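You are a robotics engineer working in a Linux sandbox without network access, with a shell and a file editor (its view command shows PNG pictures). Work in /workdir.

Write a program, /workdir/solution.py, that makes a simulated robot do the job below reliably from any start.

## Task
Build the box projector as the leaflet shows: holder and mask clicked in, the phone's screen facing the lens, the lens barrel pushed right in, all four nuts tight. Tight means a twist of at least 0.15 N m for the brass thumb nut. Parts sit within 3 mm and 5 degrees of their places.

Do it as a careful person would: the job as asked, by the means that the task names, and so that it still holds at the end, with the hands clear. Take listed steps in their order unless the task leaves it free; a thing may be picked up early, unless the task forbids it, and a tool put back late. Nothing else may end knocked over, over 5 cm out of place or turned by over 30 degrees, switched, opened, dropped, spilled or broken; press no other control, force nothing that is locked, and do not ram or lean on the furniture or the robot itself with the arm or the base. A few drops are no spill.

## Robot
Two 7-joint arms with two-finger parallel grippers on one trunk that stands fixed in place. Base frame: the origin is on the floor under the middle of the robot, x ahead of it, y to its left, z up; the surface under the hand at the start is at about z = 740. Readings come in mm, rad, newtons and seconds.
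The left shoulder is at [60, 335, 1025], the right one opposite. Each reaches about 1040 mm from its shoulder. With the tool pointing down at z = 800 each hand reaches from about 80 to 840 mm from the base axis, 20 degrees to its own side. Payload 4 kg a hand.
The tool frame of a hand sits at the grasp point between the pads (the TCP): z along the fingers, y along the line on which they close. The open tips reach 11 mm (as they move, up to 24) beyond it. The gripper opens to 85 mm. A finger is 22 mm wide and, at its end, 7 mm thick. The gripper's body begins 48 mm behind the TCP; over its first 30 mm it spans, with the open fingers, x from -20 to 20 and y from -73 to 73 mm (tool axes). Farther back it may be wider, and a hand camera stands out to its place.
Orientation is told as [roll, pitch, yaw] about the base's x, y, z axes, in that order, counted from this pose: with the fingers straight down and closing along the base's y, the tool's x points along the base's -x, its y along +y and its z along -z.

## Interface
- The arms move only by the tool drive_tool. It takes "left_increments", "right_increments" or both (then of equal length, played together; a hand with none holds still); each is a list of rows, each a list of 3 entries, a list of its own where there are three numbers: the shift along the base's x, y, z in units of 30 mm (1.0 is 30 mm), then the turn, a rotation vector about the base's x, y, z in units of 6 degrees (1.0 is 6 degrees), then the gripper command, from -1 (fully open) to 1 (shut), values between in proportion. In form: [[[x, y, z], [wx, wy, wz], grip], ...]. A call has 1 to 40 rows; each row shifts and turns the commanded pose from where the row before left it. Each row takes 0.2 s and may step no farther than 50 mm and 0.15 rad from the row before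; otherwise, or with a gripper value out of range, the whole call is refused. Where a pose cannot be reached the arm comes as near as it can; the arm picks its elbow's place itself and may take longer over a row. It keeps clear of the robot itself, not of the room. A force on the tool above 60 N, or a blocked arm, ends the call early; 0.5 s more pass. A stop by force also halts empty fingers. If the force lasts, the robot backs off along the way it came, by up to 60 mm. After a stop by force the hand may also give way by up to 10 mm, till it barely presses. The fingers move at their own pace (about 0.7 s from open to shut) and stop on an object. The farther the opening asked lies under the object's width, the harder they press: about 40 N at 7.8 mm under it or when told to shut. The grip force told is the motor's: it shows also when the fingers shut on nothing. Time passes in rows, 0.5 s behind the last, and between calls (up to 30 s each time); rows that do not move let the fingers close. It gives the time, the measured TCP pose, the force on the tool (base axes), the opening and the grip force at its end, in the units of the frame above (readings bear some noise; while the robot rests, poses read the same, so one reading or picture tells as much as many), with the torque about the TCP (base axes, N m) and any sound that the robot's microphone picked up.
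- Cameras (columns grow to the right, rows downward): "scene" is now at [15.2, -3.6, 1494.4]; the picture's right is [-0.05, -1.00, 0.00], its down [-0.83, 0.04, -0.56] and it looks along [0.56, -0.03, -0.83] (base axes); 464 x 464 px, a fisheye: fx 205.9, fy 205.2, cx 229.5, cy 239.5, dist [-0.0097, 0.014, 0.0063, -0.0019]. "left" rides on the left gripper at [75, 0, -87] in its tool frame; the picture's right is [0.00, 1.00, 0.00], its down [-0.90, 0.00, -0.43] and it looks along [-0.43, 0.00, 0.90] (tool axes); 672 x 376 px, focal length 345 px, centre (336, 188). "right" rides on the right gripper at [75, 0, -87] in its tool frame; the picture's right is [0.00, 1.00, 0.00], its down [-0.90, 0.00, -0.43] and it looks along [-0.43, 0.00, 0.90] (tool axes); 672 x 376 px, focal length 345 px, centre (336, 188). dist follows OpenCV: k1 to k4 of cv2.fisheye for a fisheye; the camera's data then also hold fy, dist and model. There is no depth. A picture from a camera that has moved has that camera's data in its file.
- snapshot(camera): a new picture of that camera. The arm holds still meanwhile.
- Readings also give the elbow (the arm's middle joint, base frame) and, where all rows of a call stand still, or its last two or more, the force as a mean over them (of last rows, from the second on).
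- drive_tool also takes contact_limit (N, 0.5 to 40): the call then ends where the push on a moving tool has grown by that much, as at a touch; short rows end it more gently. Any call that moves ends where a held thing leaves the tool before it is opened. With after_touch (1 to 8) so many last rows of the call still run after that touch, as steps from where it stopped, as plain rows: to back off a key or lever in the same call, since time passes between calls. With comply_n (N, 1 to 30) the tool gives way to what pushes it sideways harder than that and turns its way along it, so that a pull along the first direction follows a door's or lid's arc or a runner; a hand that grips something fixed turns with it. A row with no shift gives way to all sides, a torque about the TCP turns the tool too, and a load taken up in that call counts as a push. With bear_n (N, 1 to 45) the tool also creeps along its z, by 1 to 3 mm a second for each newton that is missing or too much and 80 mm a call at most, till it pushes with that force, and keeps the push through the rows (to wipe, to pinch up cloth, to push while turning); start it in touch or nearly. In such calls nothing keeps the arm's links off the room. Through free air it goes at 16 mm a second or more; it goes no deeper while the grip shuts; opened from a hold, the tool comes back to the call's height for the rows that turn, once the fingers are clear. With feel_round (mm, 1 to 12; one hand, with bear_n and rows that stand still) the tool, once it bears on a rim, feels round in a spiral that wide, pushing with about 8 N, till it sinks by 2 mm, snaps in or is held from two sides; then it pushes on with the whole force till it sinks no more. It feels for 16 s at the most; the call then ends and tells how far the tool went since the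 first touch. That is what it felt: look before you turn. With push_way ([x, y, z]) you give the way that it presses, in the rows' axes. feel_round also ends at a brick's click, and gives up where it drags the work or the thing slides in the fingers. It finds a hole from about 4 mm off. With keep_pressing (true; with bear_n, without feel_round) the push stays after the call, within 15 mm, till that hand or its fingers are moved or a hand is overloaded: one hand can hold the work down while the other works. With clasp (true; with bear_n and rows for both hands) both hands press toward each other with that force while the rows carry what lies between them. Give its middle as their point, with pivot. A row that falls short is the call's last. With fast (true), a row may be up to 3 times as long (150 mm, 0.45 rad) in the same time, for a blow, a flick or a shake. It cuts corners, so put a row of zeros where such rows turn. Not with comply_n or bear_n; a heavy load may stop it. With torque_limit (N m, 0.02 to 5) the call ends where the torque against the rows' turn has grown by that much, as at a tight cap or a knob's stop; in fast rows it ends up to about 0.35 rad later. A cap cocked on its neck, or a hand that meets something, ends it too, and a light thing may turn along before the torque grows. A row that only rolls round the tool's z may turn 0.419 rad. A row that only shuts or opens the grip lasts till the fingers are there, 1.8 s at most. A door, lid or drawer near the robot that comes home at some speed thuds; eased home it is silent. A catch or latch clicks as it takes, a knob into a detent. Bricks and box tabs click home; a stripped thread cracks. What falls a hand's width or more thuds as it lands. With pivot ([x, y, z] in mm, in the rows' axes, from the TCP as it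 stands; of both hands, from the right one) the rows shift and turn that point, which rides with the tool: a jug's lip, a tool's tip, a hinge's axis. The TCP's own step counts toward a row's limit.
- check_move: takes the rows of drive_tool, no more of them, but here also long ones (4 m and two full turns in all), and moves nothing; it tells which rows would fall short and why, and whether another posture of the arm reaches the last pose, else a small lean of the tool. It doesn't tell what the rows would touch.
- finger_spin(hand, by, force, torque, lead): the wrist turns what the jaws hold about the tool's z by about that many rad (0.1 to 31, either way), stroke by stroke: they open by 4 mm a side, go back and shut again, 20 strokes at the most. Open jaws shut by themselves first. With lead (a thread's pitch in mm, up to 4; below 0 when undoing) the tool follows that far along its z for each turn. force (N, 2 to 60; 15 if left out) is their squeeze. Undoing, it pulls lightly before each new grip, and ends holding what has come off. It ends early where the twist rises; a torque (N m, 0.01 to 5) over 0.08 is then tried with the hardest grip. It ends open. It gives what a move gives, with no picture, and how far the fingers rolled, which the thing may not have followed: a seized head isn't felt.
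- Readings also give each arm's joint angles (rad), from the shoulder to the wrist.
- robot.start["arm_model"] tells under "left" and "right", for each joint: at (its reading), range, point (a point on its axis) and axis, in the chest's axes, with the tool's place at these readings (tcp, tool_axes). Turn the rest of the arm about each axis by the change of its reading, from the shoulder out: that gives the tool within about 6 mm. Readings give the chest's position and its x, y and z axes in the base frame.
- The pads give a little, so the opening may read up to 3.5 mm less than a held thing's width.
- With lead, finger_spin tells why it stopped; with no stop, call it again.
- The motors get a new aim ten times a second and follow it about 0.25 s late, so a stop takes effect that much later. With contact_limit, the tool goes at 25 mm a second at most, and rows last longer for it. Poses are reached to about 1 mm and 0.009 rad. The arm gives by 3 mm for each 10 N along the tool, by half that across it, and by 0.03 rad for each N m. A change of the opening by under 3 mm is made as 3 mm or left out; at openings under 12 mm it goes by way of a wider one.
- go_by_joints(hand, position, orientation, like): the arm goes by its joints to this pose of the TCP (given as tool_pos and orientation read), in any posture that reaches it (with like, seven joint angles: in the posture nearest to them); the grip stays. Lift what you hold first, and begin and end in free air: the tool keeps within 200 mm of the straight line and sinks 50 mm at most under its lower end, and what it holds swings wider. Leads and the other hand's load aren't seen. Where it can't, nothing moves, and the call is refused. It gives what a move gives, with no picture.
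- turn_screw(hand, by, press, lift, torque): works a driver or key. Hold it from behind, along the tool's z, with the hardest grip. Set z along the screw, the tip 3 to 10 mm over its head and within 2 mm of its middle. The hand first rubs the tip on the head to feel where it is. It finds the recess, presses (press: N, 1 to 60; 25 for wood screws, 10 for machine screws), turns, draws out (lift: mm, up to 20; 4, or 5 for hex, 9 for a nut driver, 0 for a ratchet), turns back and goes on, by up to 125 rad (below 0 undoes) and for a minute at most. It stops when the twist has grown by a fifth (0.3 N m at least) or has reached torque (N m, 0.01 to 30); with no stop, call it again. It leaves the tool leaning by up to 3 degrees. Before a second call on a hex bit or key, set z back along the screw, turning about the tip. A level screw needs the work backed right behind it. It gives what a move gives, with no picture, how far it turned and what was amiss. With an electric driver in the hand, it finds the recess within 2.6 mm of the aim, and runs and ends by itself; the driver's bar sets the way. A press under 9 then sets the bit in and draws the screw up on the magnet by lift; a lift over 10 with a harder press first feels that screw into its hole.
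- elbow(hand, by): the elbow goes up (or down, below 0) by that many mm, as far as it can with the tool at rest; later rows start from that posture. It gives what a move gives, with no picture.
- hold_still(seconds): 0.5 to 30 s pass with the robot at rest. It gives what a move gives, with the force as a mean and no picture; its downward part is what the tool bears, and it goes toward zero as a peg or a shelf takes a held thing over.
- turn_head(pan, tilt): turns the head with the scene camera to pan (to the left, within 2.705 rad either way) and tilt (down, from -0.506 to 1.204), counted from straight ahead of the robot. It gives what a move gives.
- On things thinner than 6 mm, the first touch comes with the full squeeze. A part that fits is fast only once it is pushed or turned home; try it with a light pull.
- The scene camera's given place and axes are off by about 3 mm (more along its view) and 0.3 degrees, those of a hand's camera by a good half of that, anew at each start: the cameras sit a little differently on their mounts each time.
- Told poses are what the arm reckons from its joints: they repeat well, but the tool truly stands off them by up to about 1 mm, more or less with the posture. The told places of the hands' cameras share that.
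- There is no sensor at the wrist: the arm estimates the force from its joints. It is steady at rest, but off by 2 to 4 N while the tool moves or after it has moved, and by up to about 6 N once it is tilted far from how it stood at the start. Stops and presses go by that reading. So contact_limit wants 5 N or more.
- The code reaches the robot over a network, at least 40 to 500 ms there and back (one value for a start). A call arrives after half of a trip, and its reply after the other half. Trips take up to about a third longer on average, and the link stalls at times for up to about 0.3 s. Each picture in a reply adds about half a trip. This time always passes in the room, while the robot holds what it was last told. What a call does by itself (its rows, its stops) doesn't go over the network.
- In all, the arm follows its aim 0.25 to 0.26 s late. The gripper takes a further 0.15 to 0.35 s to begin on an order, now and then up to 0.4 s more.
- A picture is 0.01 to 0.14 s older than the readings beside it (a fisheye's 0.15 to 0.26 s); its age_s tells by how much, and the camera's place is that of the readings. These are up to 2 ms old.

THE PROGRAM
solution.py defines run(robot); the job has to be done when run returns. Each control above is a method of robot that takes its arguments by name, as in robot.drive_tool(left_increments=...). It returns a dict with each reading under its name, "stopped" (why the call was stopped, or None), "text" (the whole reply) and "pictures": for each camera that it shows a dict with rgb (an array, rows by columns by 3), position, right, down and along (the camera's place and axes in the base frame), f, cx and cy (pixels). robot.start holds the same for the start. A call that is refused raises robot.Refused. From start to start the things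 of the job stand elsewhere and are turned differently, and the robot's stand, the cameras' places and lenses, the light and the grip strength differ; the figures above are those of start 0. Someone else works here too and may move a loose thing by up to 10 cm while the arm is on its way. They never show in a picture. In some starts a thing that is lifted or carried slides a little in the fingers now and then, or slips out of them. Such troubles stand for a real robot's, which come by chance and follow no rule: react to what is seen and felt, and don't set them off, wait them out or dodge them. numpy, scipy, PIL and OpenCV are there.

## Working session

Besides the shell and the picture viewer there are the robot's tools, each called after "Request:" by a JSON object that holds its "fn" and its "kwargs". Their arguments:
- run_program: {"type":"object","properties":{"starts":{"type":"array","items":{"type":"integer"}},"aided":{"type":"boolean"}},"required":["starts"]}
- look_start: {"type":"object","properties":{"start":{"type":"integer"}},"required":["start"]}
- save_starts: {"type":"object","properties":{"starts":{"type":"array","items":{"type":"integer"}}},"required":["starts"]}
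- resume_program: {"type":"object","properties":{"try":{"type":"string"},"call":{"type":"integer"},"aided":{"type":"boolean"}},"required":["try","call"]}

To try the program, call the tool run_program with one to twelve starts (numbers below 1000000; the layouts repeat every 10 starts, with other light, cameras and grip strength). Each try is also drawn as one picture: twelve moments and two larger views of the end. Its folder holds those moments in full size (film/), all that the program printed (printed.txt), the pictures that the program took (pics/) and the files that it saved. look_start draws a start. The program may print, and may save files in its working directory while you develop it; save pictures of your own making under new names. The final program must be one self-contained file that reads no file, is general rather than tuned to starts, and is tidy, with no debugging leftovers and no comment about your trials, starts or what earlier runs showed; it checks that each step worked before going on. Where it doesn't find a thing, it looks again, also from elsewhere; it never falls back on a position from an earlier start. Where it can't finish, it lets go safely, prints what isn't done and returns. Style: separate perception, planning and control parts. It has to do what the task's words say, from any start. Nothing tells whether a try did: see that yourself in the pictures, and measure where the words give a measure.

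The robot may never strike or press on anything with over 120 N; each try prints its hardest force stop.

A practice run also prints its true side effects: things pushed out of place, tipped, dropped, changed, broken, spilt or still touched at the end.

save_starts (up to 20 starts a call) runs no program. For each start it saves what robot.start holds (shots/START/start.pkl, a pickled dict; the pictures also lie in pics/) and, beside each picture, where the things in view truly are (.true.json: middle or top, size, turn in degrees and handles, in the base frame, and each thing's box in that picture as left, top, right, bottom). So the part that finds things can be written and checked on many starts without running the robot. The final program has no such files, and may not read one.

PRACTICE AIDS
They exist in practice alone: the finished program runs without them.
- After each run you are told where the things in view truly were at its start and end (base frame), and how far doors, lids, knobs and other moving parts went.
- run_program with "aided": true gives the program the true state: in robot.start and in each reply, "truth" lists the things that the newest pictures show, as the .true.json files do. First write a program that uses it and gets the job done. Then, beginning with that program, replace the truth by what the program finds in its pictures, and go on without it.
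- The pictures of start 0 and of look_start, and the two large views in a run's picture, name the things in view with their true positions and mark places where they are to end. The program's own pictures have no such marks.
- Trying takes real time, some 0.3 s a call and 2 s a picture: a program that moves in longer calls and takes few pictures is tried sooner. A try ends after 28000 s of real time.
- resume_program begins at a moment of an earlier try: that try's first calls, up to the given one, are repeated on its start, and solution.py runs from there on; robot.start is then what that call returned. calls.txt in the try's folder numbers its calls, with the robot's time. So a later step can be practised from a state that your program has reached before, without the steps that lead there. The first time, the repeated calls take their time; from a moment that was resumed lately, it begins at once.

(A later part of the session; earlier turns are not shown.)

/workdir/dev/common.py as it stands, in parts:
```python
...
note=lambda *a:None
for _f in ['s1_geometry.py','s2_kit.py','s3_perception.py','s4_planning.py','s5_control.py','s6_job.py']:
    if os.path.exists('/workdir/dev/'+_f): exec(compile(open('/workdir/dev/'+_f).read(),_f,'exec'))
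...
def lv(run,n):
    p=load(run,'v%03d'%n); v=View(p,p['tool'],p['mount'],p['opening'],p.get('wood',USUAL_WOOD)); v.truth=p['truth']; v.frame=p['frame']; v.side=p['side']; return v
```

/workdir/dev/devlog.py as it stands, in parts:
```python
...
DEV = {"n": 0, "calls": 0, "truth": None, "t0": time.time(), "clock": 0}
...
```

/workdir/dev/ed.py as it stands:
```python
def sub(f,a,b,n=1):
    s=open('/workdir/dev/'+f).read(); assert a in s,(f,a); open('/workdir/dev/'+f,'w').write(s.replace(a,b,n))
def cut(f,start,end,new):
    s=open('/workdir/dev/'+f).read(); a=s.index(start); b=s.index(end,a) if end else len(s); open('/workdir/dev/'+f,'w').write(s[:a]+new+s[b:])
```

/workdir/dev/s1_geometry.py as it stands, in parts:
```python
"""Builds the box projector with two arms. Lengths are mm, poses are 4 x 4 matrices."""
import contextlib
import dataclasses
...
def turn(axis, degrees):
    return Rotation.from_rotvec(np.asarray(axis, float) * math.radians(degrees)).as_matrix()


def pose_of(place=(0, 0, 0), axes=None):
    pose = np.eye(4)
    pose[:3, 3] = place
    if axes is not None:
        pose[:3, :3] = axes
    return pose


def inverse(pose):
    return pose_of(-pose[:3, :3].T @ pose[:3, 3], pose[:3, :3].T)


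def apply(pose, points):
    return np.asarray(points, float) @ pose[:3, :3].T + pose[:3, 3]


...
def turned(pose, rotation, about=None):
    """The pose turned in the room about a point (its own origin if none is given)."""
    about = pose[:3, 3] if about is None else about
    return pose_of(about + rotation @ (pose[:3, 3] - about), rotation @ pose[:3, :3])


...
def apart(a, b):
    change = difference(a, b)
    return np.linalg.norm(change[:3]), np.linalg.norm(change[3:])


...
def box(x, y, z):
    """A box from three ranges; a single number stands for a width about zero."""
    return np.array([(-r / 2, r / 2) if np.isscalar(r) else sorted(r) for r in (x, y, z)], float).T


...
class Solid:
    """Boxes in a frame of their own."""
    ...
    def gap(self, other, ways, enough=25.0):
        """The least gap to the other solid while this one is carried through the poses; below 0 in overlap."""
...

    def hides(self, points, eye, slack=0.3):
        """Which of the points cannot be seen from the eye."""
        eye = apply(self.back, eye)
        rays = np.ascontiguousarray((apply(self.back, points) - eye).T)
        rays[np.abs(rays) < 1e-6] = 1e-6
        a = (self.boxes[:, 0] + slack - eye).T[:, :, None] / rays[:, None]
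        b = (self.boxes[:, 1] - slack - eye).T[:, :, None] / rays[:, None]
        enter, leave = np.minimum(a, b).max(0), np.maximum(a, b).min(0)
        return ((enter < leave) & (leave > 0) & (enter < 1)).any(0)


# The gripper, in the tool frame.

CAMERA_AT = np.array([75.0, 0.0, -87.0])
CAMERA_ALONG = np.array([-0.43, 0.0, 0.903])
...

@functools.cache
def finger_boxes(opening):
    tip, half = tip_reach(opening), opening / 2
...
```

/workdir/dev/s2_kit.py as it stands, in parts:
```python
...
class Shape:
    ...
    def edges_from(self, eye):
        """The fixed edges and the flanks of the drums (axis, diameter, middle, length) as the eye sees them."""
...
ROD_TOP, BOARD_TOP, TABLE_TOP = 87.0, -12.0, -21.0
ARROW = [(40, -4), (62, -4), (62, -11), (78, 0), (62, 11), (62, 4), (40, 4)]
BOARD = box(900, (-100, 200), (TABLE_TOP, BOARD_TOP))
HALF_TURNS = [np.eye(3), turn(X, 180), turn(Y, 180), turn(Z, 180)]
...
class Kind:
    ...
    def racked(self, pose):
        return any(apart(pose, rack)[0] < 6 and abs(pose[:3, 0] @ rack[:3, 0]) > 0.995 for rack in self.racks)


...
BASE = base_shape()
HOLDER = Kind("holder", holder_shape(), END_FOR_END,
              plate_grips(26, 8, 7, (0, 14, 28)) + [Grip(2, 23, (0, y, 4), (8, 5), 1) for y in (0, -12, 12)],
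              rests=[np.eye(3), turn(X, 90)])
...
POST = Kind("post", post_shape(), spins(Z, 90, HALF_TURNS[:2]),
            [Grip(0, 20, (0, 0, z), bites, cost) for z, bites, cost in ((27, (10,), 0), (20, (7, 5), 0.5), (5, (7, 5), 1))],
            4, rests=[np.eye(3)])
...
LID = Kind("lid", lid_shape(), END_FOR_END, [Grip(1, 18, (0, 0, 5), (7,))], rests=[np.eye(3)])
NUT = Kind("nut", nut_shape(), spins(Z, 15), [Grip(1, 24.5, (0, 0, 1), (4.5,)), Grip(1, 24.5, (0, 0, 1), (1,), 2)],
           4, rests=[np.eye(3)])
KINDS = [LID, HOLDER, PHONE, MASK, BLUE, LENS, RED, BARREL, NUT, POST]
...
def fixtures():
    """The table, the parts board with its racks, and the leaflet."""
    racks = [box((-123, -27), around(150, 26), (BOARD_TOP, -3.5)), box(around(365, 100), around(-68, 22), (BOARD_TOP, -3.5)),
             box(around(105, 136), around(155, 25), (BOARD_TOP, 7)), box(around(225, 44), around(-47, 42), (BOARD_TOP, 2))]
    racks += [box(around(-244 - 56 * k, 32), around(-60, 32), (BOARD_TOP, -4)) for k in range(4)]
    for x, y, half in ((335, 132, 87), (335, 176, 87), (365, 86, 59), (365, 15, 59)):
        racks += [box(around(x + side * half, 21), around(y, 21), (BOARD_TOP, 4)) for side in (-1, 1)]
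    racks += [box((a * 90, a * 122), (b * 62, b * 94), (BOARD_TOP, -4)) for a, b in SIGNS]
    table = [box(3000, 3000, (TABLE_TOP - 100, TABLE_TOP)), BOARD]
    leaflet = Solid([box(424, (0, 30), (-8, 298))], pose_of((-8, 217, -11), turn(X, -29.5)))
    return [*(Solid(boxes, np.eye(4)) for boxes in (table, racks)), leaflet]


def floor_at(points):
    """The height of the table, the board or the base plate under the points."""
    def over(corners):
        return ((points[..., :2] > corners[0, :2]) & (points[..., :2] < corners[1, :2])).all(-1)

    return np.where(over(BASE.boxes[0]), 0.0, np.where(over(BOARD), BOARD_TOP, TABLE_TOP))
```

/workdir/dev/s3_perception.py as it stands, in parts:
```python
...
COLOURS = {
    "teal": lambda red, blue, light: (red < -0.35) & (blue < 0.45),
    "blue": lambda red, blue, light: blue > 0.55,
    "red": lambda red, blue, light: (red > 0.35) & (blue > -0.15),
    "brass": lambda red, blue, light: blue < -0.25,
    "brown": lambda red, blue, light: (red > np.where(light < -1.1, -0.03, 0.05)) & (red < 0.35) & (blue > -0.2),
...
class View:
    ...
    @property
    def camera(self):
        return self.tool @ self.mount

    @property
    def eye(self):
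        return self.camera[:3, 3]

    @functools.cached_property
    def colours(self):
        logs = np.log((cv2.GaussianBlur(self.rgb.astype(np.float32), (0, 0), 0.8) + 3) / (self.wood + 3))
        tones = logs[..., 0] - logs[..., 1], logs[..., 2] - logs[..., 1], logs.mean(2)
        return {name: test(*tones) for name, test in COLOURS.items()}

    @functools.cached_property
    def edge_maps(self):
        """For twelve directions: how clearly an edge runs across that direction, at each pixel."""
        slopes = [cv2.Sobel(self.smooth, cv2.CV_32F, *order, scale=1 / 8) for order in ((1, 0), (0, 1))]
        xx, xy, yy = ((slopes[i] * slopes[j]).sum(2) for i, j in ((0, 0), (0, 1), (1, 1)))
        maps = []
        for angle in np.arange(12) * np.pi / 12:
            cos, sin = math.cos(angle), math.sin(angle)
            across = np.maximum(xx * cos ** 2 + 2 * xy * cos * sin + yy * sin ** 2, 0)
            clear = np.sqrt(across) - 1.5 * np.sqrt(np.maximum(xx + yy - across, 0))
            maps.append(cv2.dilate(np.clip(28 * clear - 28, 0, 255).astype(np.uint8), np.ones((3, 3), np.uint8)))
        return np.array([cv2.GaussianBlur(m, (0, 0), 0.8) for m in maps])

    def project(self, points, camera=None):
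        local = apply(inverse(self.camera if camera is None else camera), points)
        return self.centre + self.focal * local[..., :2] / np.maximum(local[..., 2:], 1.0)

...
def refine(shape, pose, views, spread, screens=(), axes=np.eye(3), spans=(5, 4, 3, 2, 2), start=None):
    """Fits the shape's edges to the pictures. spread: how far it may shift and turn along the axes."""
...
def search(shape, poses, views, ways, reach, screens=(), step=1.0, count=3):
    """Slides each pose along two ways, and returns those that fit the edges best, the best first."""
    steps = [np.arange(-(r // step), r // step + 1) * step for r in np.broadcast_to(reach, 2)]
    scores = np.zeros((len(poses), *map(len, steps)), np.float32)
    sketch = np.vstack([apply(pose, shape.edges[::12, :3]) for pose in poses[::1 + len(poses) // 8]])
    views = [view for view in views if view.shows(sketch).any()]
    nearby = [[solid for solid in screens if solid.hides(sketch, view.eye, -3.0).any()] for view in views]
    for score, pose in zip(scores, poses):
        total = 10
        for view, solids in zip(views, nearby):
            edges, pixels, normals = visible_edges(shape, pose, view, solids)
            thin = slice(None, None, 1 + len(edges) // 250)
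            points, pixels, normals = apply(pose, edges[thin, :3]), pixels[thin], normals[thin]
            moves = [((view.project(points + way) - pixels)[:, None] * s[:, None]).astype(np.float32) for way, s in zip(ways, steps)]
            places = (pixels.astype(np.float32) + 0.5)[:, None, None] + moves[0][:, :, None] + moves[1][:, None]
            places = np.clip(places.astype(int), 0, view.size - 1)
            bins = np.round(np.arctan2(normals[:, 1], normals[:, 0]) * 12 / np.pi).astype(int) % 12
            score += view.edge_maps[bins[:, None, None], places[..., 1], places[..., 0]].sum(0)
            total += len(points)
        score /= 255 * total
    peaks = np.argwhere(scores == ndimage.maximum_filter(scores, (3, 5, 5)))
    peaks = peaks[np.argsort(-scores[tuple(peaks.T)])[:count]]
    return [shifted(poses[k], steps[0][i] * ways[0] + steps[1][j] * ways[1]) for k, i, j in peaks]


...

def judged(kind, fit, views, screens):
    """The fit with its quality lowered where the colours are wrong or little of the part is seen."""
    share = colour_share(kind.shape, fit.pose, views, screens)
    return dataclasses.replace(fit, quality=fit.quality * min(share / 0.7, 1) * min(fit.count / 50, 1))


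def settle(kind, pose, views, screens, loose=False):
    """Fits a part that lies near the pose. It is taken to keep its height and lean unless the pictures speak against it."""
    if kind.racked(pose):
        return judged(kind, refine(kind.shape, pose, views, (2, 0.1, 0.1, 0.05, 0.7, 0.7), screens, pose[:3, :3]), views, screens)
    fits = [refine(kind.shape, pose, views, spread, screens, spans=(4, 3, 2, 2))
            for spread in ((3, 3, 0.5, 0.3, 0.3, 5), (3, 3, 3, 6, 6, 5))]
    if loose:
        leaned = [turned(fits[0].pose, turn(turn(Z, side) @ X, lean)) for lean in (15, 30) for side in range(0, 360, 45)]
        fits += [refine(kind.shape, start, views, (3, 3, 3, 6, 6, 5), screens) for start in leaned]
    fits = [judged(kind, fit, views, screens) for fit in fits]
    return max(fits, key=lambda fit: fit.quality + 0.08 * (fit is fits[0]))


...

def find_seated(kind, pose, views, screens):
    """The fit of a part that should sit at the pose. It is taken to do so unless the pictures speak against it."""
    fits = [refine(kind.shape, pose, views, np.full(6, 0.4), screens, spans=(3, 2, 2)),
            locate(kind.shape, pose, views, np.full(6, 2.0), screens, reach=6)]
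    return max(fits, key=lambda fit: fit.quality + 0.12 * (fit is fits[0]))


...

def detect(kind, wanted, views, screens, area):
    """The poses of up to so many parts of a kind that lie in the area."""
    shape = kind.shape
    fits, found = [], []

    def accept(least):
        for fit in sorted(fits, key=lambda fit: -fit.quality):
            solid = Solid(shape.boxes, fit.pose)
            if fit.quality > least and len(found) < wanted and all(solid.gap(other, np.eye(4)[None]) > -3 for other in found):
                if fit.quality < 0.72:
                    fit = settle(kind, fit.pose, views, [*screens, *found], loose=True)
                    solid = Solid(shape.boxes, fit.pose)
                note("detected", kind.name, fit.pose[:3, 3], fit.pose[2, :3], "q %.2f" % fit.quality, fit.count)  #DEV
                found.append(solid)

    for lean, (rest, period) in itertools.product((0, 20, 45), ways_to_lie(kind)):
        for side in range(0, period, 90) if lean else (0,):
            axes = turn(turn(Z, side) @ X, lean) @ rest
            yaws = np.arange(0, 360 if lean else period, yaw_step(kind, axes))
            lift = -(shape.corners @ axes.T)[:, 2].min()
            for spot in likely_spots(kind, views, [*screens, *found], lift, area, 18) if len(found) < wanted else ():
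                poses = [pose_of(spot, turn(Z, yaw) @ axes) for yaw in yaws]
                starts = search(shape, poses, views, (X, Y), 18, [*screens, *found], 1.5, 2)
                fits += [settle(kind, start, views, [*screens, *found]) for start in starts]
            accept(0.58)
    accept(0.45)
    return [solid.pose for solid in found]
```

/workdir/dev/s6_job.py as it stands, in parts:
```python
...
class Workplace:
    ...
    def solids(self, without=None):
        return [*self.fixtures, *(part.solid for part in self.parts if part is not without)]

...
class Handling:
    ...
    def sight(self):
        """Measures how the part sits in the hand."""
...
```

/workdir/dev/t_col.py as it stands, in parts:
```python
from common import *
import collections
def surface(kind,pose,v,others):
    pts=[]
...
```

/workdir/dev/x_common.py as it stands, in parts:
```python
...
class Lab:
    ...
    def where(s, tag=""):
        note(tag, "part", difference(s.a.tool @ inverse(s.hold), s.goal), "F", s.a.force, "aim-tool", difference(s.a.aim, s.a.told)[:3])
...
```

View /workdir/pics/v.png

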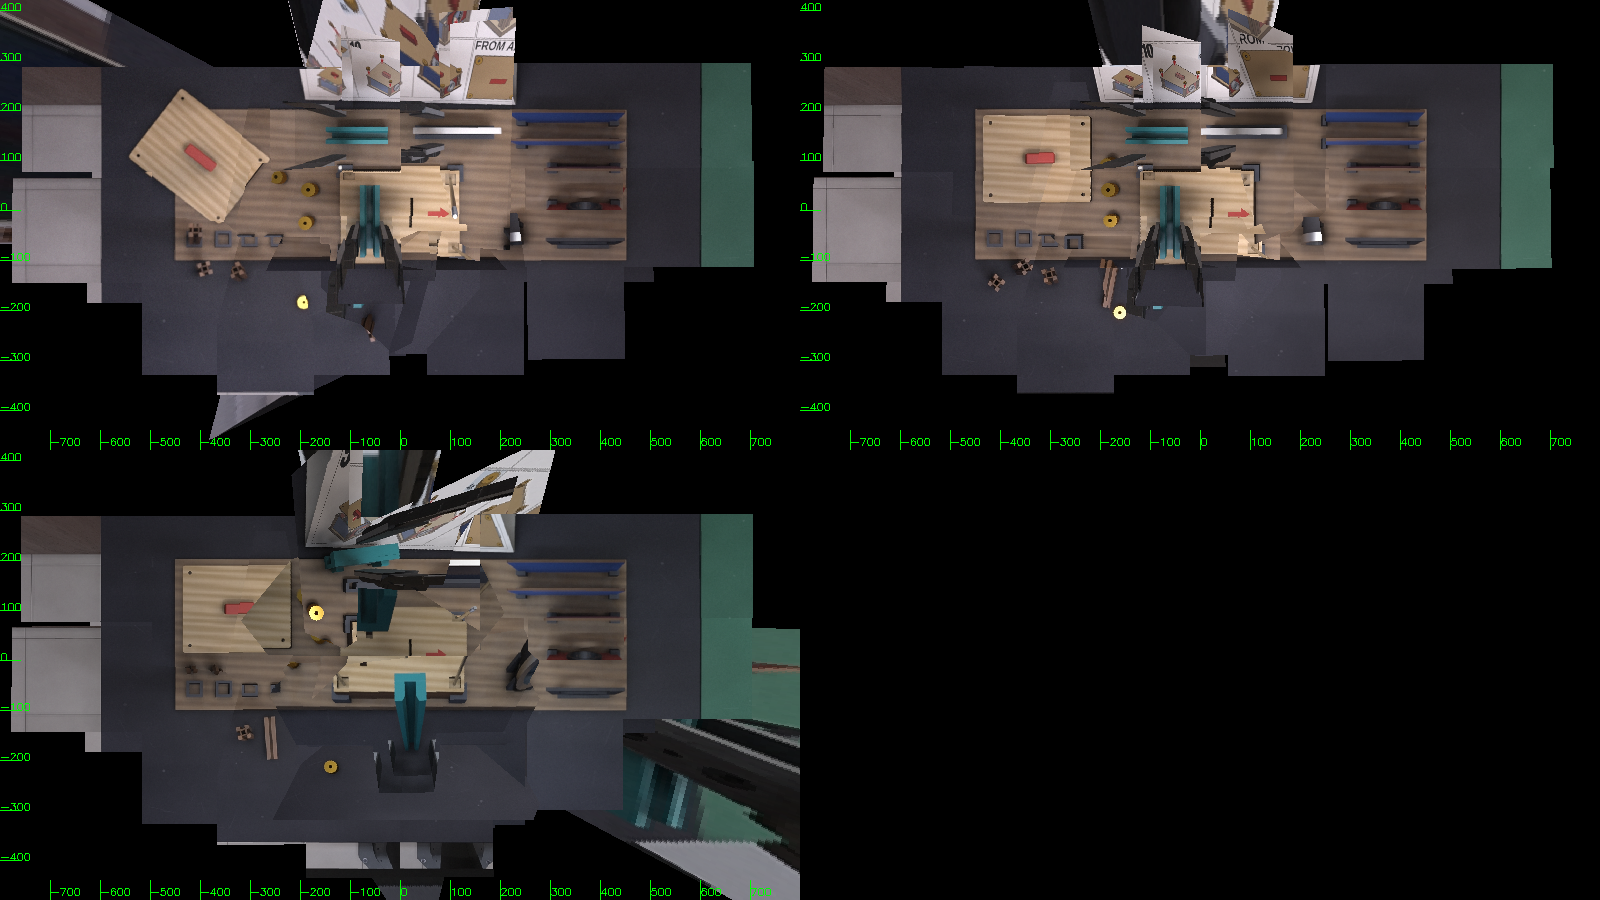

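```bash
cd /workdir/dev; cat > e6.py <<'E'
from ed import *
G,K,P='s1_geometry.py','s2_kit.py','s3_perception.py'
cut(G,'    def hides(self','\n\n# The gripper','''    def entries(self, eye, rays, slack=0.0):
        """How many times its own length each ray runs from the eye until it meets the solid; infinite if it misses."""
        eye = apply(self.back, eye)
        rays = self.back[:3, :3] @ rays.T
        rays[np.abs(rays) < 1e-6] = 1e-6
        a = (self.boxes[:, 0] + slack - eye).T[:, :, None] / rays[:, None]
        b = (self.boxes[:, 1] - slack - eye).T[:, :, None] / rays[:, None]
        enter, leave = np.minimum(a, b).max(0), np.maximum(a, b).min(0)
        return np.where((enter < leave) & (leave > 0), enter, np.inf).min(0)

    def hides(self, points, eye, slack=0.3):
        """Which of the points cannot be seen from the eye."""
        return self.entries(eye, points - eye, slack) < 1
''')
sub(K,'BOARD = box(900','TABLE = box(1200, (-365, 600), (TABLE_TOP - 100, TABLE_TOP))\nBOARD = box(900')
sub(K,'''    table = [box(3000, 3000, (TABLE_TOP - 100, TABLE_TOP)), BOARD]
''','')
sub(K,'for boxes in (table, racks)), leaflet]','for boxes in ([TABLE], [BOARD], racks)), leaflet]')

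sub(P,'''        return {name: test(*tones) for name, test in COLOURS.items()}
''','''        masks = {name: test(*tones) for name, test in COLOURS.items()}
        masks["brass"] |= (self.rgb[..., :2].min(2) > 250) & (self.rgb[..., 2] < 245)
        return masks
''')
sub(P,'''        """For twelve directions: how clearly an edge runs across that direction, at each pixel."""''',
'''        """How clearly an edge runs across each of twelve directions, at each pixel: in full, half and quarter size."""''')
sub(P,'''        return np.array([cv2.GaussianBlur(m, (0, 0), 0.8) for m in maps])
''','''        sizes = [np.array([cv2.GaussianBlur(m, (0, 0), 0.8) for m in maps])]
        for _ in range(2):
            sizes.append(np.array([cv2.pyrDown(cv2.dilate(m, np.ones((4, 4), np.uint8))) for m in sizes[-1]]))
        return sizes
''')
sub(P,'view.edge_maps[bins','view.edge_maps[0][bins')
sub(P,'''    def project(self''','''    @functools.cached_property
    def own_solids(self):
        return [Solid(finger_boxes(round(self.opening)), self.tool)]

    def project(self''') if 0 else None
cut(P,'@functools.cache\ndef ways_to_lie','def judged','')
cut(P,'def settle(','def find_seated','''def laid_flat(shape, pose):
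    """The pose without its lean, on the floor."""
    upmost = np.abs(pose[2, :3]).argmax()
    axes = Rotation.align_vectors([Z], [pose[:3, upmost] * np.sign(pose[2, upmost])])[0].as_matrix() @ pose[:3, :3]
    return pose_of((*pose[:2, 3], floor_at(pose[:3, 3]) - (shape.corners @ axes[2]).min()), axes)


def keep_level(kind, pose, views, screens):
    """The fit of a part that keeps the height and lean of the pose, or stands in its rack."""
    if kind.racked(pose):
        return judged(kind, refine(kind.shape, pose, views, (2, 0.1, 0.1, 0.05, 0.7, 0.7), screens, pose[:3, :3]), views, screens)
    return judged(kind, refine(kind.shape, pose, views, (3, 3, 0.4, 0.3, 0.3, 5), screens, spans=(4, 3, 2, 2)), views, screens)


def settle(kind, pose, views, screens):
    """The fit of a part near the pose. It is taken to lie flat unless the pictures speak against it."""
    free = judged(kind, refine(kind.shape, pose, views, (3, 3, 3, 6, 6, 6), screens, spans=(4, 3, 2, 2)), views, screens)
    level = laid_flat(kind.shape, free.pose)
    if max(apart(level, free.pose)) > 15:
        return free
    flat = keep_level(kind, level, views, screens)
    return flat if flat.quality > free.quality - 0.08 else free


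def swing_step(shape, axis):
    """The turn about an axis of the part that moves its outline by a few millimetres."""
    return min(math.degrees(3.5 / np.linalg.norm(np.cross(shape.corners, axis), axis=1).max()), 8)


def nearest_alike(kind, pose, reference):
    return min((pose @ pose_of(axes=symmetry) for symmetry in kind.symmetries), key=lambda alike: apart(alike, reference)[1])


def find_again(kind, pose, views, screens):
    """The best fit of a part that may lie a little beside its known pose."""
    fits = [keep_level(kind, pose, views, screens)]
    if fits[0].quality < 0.7 and not kind.racked(pose):
        swings = range(-3, 4) if len(kind.symmetries) < 12 or abs(pose[2] @ kind.axis) < 0.95 else (0,)
        poses = [turned(pose, turn(Z, k * swing_step(kind.shape, pose[2, :3]))) for k in swings]
        fits += [keep_level(kind, start, views, screens) for start in search(kind.shape, poses, views, (X, Y), 12, screens)]
    return max(fits, key=lambda fit: fit.quality + 0.05 * (fit is fits[0]))


''')
cut(P,'def detect(',None,'''class Aspects:
    """What a shape shows toward each of many directions: some points of its edges and of its paint, and how much of each."""

    DIRECTIONS, EDGES, PATCHES = 300, 40, 24

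    def __init__(self, shape):
        height = 1 - (2 * np.arange(self.DIRECTIONS) + 1) / self.DIRECTIONS
        angle = np.arange(self.DIRECTIONS) * np.pi * (3 - math.sqrt(5))
        self.directions = np.c_[np.sqrt(1 - height ** 2) * np.cos(angle), np.sqrt(1 - height ** 2) * np.sin(angle), height]
        solid = Solid(shape.boxes, np.eye(4))
        patches = np.vstack([np.c_[points, np.full(len(points), k)] for k, points in enumerate(shape.paint.values())])
        points, paints, amounts = [], [], []
        for direction in self.directions:
            eye = 350 * direction
            edges = shape.edges_from(eye)
            lengths = np.linalg.norm(np.cross(edges[:, 3:6], direction), axis=1) * ~solid.hides(edges[:, :3], eye)
            areas = np.maximum(patches[:, 3:6] @ direction, 0) * ~solid.hides(patches[:, :3], eye)
            edges, painted = edges[self.draw(lengths, self.EDGES)], patches[self.draw(areas, self.PATCHES)]
            points.append(np.vstack([edges[:, :3], painted[:, :3], edges[:, :3] + edges[:, 3:6]]))
            paints.append(painted[:, 6])
            amounts.append((lengths.sum(), areas.sum()))
        self.points, self.paints, self.amounts = np.float32(points), np.int32(paints), amounts / np.max(amounts, axis=0)

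    @staticmethod
    def draw(weights, count):
        total = np.cumsum(weights)
        return np.searchsorted(total, (np.arange(count) + 0.5) / count * total[-1])


aspects_of = functools.cache(Aspects)


class Evidence:
    """What a view says for and against a part. Its colour counts only where the known things behind it lack that colour."""

    def __init__(self, view, shape, screens):
        self.view, self.aspects = view, aspects_of(shape)
        width, height = view.size // 4
        rays = view.rays(np.indices((width, height)).T.reshape(-1, 2) * 4 + 1.5)
        depths = np.array([solid.entries(view.eye, rays) for solid in (Solid(finger_boxes(round(view.opening)), view.tool), *screens)])
        self.depth = depths.min(0).reshape(height, width)
        behind = np.where(self.depth.ravel() < np.inf, depths.argmin(0), len(depths))
        odds = []
        for colour in shape.paint:
            mask = view.colours[colour].astype(np.float32)
            usual = np.bincount(behind, mask[1::4, 1::4].ravel()) / np.maximum(np.bincount(behind), 1)
            usual = cv2.resize(np.clip(usual, 0.1, 0.85)[behind].reshape(height, width), mask.shape[::-1])
            odds.append(np.float32(mask * np.log(0.85 / usual) + (1 - mask) * np.log(0.15 / (1 - usual))) / 2)
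        self.odds = [np.array(odds)]
        for _ in range(2):
            self.odds.append(np.array([cv2.pyrDown(image) for image in self.odds[-1]]))

    def pixels(self, points):
        """For points in the camera's frame: their columns and rows, and whether they are in plain sight."""
        view = self.view
        places = (np.float32(view.centre + 0.5) + np.float32(view.focal) * points[..., :2] / np.maximum(points[..., 2:], 1))
        columns, rows = (np.clip(places[..., k], 0, view.size[k] - 1).astype(np.int32) for k in (0, 1))
        inside = (columns > 0) & (rows > 0) & (columns < view.size[0] - 1) & (rows < view.size[1] - 1)
        return places, columns, rows, inside & (points[..., 2] < self.depth[rows >> 2, columns >> 2] + 6)

    def colour_at(self, points):
        _, columns, rows, seen = self.pixels(apply(inverse(self.view.camera), points))
        return self.odds[1][:, rows >> 1, columns >> 1].max(0) * seen, seen

    def support(self, poses, coarse):
        """How much the picture, shrunk by half so many times, speaks for each of the poses."""
        aspects, support = self.aspects, np.zeros(len(poses))
        near = self.view.inside(self.view.project(poses[:, :3, 3]), -30)
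        local = np.float32(inverse(self.view.camera) @ poses[near])
        axes, places = local[:, :3, :3], local[:, None, :3, 3]
        facing = ((places @ axes)[:, 0] @ aspects.directions.T).argmin(1)
        places, columns, rows, seen = self.pixels(aspects.points[facing] @ axes.swapaxes(1, 2) + places)
        edge, patch = slice(aspects.EDGES), slice(aspects.EDGES, aspects.EDGES + aspects.PATCHES)
        line = places[:, -aspects.EDGES:] - places[:, edge]
        bins = np.round(np.arctan2(-line[..., 0], line[..., 1]) * (12 / np.pi)).astype(np.int32) % 12
        edges = self.view.edge_maps[coarse][bins, rows[:, edge] >> coarse, columns[:, edge] >> coarse] / np.float32(255)
        colours = self.odds[coarse][aspects.paints[facing], rows[:, patch] >> coarse, columns[:, patch] >> coarse]
        means = np.c_[((edges - 0.3) * seen[:, edge]).mean(1), (colours * seen[:, patch]).mean(1)]
        support[near] = (means * aspects.amounts[facing]) @ (1.5, 1.0)
        return support


def first_guesses(shape, evidence, screens, area, random):
    """Poses in all attitudes, on the floor or on top of things, most of them where the pictures show the part's colour."""
    cells = np.mgrid[area[0, 0]:area[1, 0]:6, area[0, 1]:area[1, 1]:6, 0:1].reshape(3, -1).T
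    above = 1e4 * Z
    tops = np.max([above[2] * (1 - solid.entries(above, cells - above)) for solid in screens] + [floor_at(cells)], axis=0)
    weights = np.zeros(len(cells))
    for height in (5, 20, 40):
        odds, seen = np.sum([view.colour_at(cells + (tops + height)[:, None] * Z) for view in evidence], axis=0)
        weights = np.maximum(weights, (np.maximum(odds / (seen + 0.5) + 0.2, 0.03) * (seen > 0)) ** 2)
    count = int(np.clip(40 * weights.sum(), 5000, 20000))
    picks = random.choice(len(cells), count, p=(weights + 1e-9) / (weights + 1e-9).sum())
    angles = random.integers(4, size=(count, 2)) * 90.0
    angles[np.arange(count), random.integers(2, size=count)] += random.uniform(-45, 45, count) * (random.random(count) < 0.5)
    poses = np.tile(np.eye(4), (count, 1, 1))
    poses[:, :3, :3] = Rotation.from_euler("xyz", np.c_[angles, random.uniform(0, 360, count)], degrees=True).as_matrix()
    poses[:, :2, 3] = cells[picks, :2] + random.uniform(-3, 3, (count, 2))
    poses[:, 2, 3] = np.where(random.random(count) < 0.3, tops[picks], floor_at(cells[picks])) - (poses[:, 2, :3] @ shape.corners.T).min(1)
    return poses


def best_of_each_place(poses, scores, count, each):
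    """The indices of the best poses, but of no more than so many from one place."""
    kept, places = [], collections.Counter()
    for k in np.argsort(-scores)[:40 * count]:
        place = tuple(poses[k, :2, 3] // 30)
        places[place] += 1
        if places[place] <= each:
            kept.append(k)
    return kept[:count]


def climb(shape, poses, evidence, random):
    """Improves the poses by ever smaller random moves, and keeps ever fewer of them. Returns the best first."""
    radii = np.array([np.linalg.norm(np.cross(shape.corners, axis), axis=1).max() for axis in np.eye(3)])
    for coarse, step, count in ((2, 12, 240), (2, 7, 160), (1, 5, 120), (1, 3, 80), (0, 2, 50), (0, 1, 30)):
        scores = sum(view.support(poses, coarse) for view in evidence)
        kept = best_of_each_place(poses, scores, count, 2 + count // 12)
        poses, scores = poses[kept], scores[kept]
        for _ in range(5):
            tries = np.repeat(poses, 8, axis=0)
            moves = random.normal(0, step, (len(tries), 6)) * (random.random((len(tries), 6)) < 0.45)
            tries[:, :3, 3] += moves[:, :3]
            tries[:, :3, :3] = tries[:, :3, :3] @ Rotation.from_rotvec(moves[:, 3:] / radii).as_matrix()
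            corners = shape.corners @ tries[:, :3, :3].swapaxes(1, 2) + tries[:, None, :3, 3]
            tries[:, 2, 3] += np.maximum((floor_at(corners) - corners[..., 2]).max(1) - 2, 0)
            results = sum(view.support(tries, coarse) for view in evidence).reshape(-1, 8)
            better = results.max(1) > scores
            poses[better] = tries[np.arange(len(poses)) * 8 + results.argmax(1)][better]
            scores = np.maximum(scores, results.max(1))
    note("  climbed", [(poses[k, :3, 3].round().tolist(), round(scores[k], 2)) for k in best_of_each_place(poses, scores, 5, 1)])  #DEV
    return poses[np.argsort(-scores)]


def detect(kind, wanted, views, screens, area, random):
    """The fits of up to so many parts of a kind that lie in the area, clear of the known solids."""
    shape, fits, found = kind.shape, [], []

    def accept(least):
        for fit in sorted(fits, key=lambda fit: -fit.quality):
            solid = Solid(shape.boxes, fit.pose)
            if fit.quality > least and len(found) < wanted and all(solid.gap(other, np.eye(4)[None]) > -3 for other in found):
                note("detected", kind.name, fit.pose[:3, 3], fit.pose[2, :3], "q %.2f" % fit.quality, fit.count)  #DEV
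                found.append(solid)

    for _ in range(3):
        if len(found) < wanted:
            known = [*screens, *found]
            evidence = [Evidence(view, shape, known) for view in views]
            tried = []
            for pose in climb(shape, first_guesses(shape, evidence, known, area, random), evidence, random):
                if len(tried) < 2 + 2 * wanted and all(max(apart(nearest_alike(kind, pose, other), other)) > 12 for other in tried):
                    tried.append(pose)
            fits += [settle(kind, pose, views, known) for pose in tried]
            accept(0.62)
    accept(0.45)
    return [solid.pose for solid in found]
''')
sub(G,'import contextlib','import collections\nimport contextlib')
sub(P,'''        swings = range(-3, 4) if len(kind.symmetries) < 12 or abs(pose[2] @ kind.axis) < 0.95 else (0,)
''','''        swings = (0,) if apart(nearest_alike(kind, turned(pose, turn(Z, 30)), pose), pose)[1] < 10 else range(-3, 4)
''')
E
python e6.py; cat > t_d.py <<'E'
from common import *
import common,time,sys
common.note=lambda *a:print(*a) if 'climbed' not in a[0] or os.environ.get('V') else None
rng=np.random.default_rng(0)
for run in sys.argv[1:]:
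    print('==',run)
    vs=[lv(run,n) for n in range(11,21)]
    fx=[Solid(BASE.boxes,np.eye(4)),*fixtures()]+[Solid(k.shape.boxes,r) for k in KINDS for r in k.racks]
    for k in (LID,HOLDER,NUT,POST):
        t0=time.time(); out=detect(k,k.count,vs,fx,box((-595, 595), (-365, 215), 0),rng); fx+=[Solid(k.shape.boxes,p) for p in out]; print('%.1f s'%(time.time()-t0))
E
V=1 python t_d.py 016_start113 016_start114 | cut -c1-220
```

```text
== 016_start113
  climbed [([-400.0, 104.0, -0.0], np.float64(5.38)), ([-388.0, 104.0, 23.0], np.float64(1.62)), ([-5.0, -5.0, 15.0], np.float64(0.48)), ([324.0, 7.0, 23.0], np.float64(0.44)), ([23.0, -18.0, 12.0], np.float64(0.42))]
detected lid [-399.55  104.2     0.24] [0.01 0.   1.  ] q 0.68 1117
3.2 s
  climbed [([-76.0, 151.0, 8.0], np.float64(4.32)), ([-76.0, 150.0, 4.0], np.float64(4.31)), ([-93.0, 147.0, 36.0], np.float64(1.81)), ([-51.0, 158.0, 6.0], np.float64(1.81)), ([-100.0, 154.0, 13.0], np.float64(1.68))]
detected holder [-75.01 150.3    3.8 ] [-0.  0.  1.] q 0.84 755
2.2 s
  climbed [([-178.0, -19.0, -6.0], np.float64(12.97)), ([-169.0, 43.0, -6.0], np.float64(11.35)), ([-195.0, -184.0, -15.0], np.float64(7.3)), ([-230.0, 64.0, -6.0], np.float64(7.03)), ([-107.0, 202.0, 6.0], np.float64(0.
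detected nut [-178.25  -18.61   -6.11] [-0.  0.  1.] q 0.75 534
detected nut [-168.22   42.37   -5.55] [ 0. -0.  1.] q 0.72 484
detected nut [-230.04   64.26   -5.32] [ 0. -0.  1.] q 0.70 285
  climbed [([-195.0, -183.0, -15.0], np.float64(7.3)), ([-178.0, -19.0, -6.0], np.float64(5.81)), ([-168.0, 43.0, -6.0], np.float64(5.12)), ([-231.0, 64.0, -6.0], np.float64(3.25)), ([19.0, 204.0, 1.0], np.float64(0.9))]
  climbed [([-195.0, -182.0, -15.0], np.float64(7.33)), ([-178.0, -18.0, -6.0], np.float64(5.82)), ([-168.0, 43.0, -5.0], np.float64(5.06)), ([-231.0, 65.0, -4.0], np.float64(3.25)), ([16.0, 204.0, 2.0], np.float64(0.86)
detected nut [-196.24 -182.66  -14.22] [ 0. -0.  1.] q 0.62 300
10.7 s
  climbed [([-397.0, -119.0, 18.0], np.float64(3.11)), ([-413.0, -61.0, 30.0], np.float64(3.06)), ([-318.0, -130.0, 18.0], np.float64(3.06)), ([-412.0, -60.0, 31.0], np.float64(3.04)), ([-66.0, -222.0, 19.0], np.float64(
detected post [ -65.36 -221.81   18.56] [ 0.01  0.   -1.  ] q 0.73 485
detected post [-412.61  -60.2    27.06] [ 0.01 -0.    1.  ] q 0.72 536
  climbed [([-319.0, -129.0, 17.0], np.float64(3.22)), ([-399.0, -119.0, 17.0], np.float64(2.98)), ([114.0, 181.0, 1.0], np.float64(1.73)), ([121.0, 181.0, 2.0], np.float64(1.71)), ([-359.0, -119.0, 41.0], np.float64(1.6
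  climbed [([-319.0, -129.0, 18.0], np.float64(3.11)), ([-397.0, -119.0, 17.0], np.float64(3.01)), ([112.0, 181.0, -1.0], np.float64(1.74)), ([119.0, 179.0, 6.0], np.float64(1.62)), ([121.0, 180.0, 1.0], np.float64(1.6))
detected post [-317.68 -128.9    18.54] [ 0.   -0.01  1.  ] q 0.62 619
detected post [-397.43 -119.25   18.44] [ 0.    0.01 -1.  ] q 0.57 556
9.1 s
== 016_start114
  climbed [([-321.0, 103.0, -0.0], np.float64(5.38)), ([5.0, 1.0, 14.0], np.float64(0.57)), ([-6.0, 6.0, 14.0], np.float64(0.53)), ([355.0, 14.0, 18.0], np.float64(0.51)), ([322.0, 8.0, 35.0], np.float64(0.47))]
detected lid [-321.41  102.01   -0.15] [-0. -0.  1.] q 0.84 1261
2.9 s
  climbed [([-35.0, 182.0, 2.0], np.float64(5.65)), ([-35.0, 180.0, 8.0], np.float64(4.9)), ([591.0, 6.0, 20.0], np.float64(0.66)), ([588.0, -151.0, 26.0], np.float64(0.52)), ([603.0, -158.0, 4.0], np.float64(0.51))]
detected holder [-35.55 181.03   3.49] [-0.  0.  1.] q 0.80 877
1.8 s
  climbed [([-168.0, 42.0, -5.0], np.float64(11.59)), ([-213.0, -34.0, -3.0], np.float64(9.34)), ([-167.0, 134.0, -5.0], np.float64(7.71)), ([-206.0, -108.0, -10.0], np.float64(6.66)), ([47.0, 159.0, 15.0], np.float64(0.
detected nut [-167.43  134.07   -5.3 ] [0. 0. 1.] q 0.86 329
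detected nut [-212.92  -34.81   -5.05] [ 0. -0.  1.] q 0.86 409
detected nut [-167.68   42.19   -5.41] [-0.  0.  1.] q 0.78 571
  climbed [([-207.0, -108.0, -9.0], np.float64(6.41)), ([-167.0, 42.0, -4.0], np.float64(5.47)), ([-212.0, -36.0, -3.0], np.float64(4.39)), ([-167.0, 133.0, -5.0], np.float64(3.48)), ([301.0, 134.0, 2.0], np.float64(1.1)
  climbed [([-206.0, -108.0, -9.0], np.float64(6.6)), ([-168.0, 43.0, -5.0], np.float64(5.42)), ([-214.0, -34.0, -5.0], np.float64(4.5)), ([-167.0, 134.0, -5.0], np.float64(3.47)), ([-5.0, 194.0, 2.0], np.float64(1.32))]
detected nut [-206.07 -108.03  -14.61] [-0. -0.  1.] q 0.58 314
10.9 s
  climbed [([-323.0, -157.0, -10.0], np.float64(4.64)), ([-341.0, -118.0, 19.0], np.float64(3.43)), ([-323.0, -144.0, 0.0], np.float64(3.07)), ([-332.0, -121.0, 20.0], np.float64(2.34)), ([-443.0, -145.0, 18.0], np.float
detected post [-323.19 -157.27  -11.19] [ 1. -0. -0.] q 0.85 480
detected post [-442.73 -145.21   18.51] [ 0.   -0.01  1.  ] q 0.79 447
detected post [-342.59 -118.37   18.88] [-0. -0. -1.] q 0.70 618
detected post [-210.57 -230.3    18.76] [-0.  0.  1.] q 0.70 420
3.0 s
```

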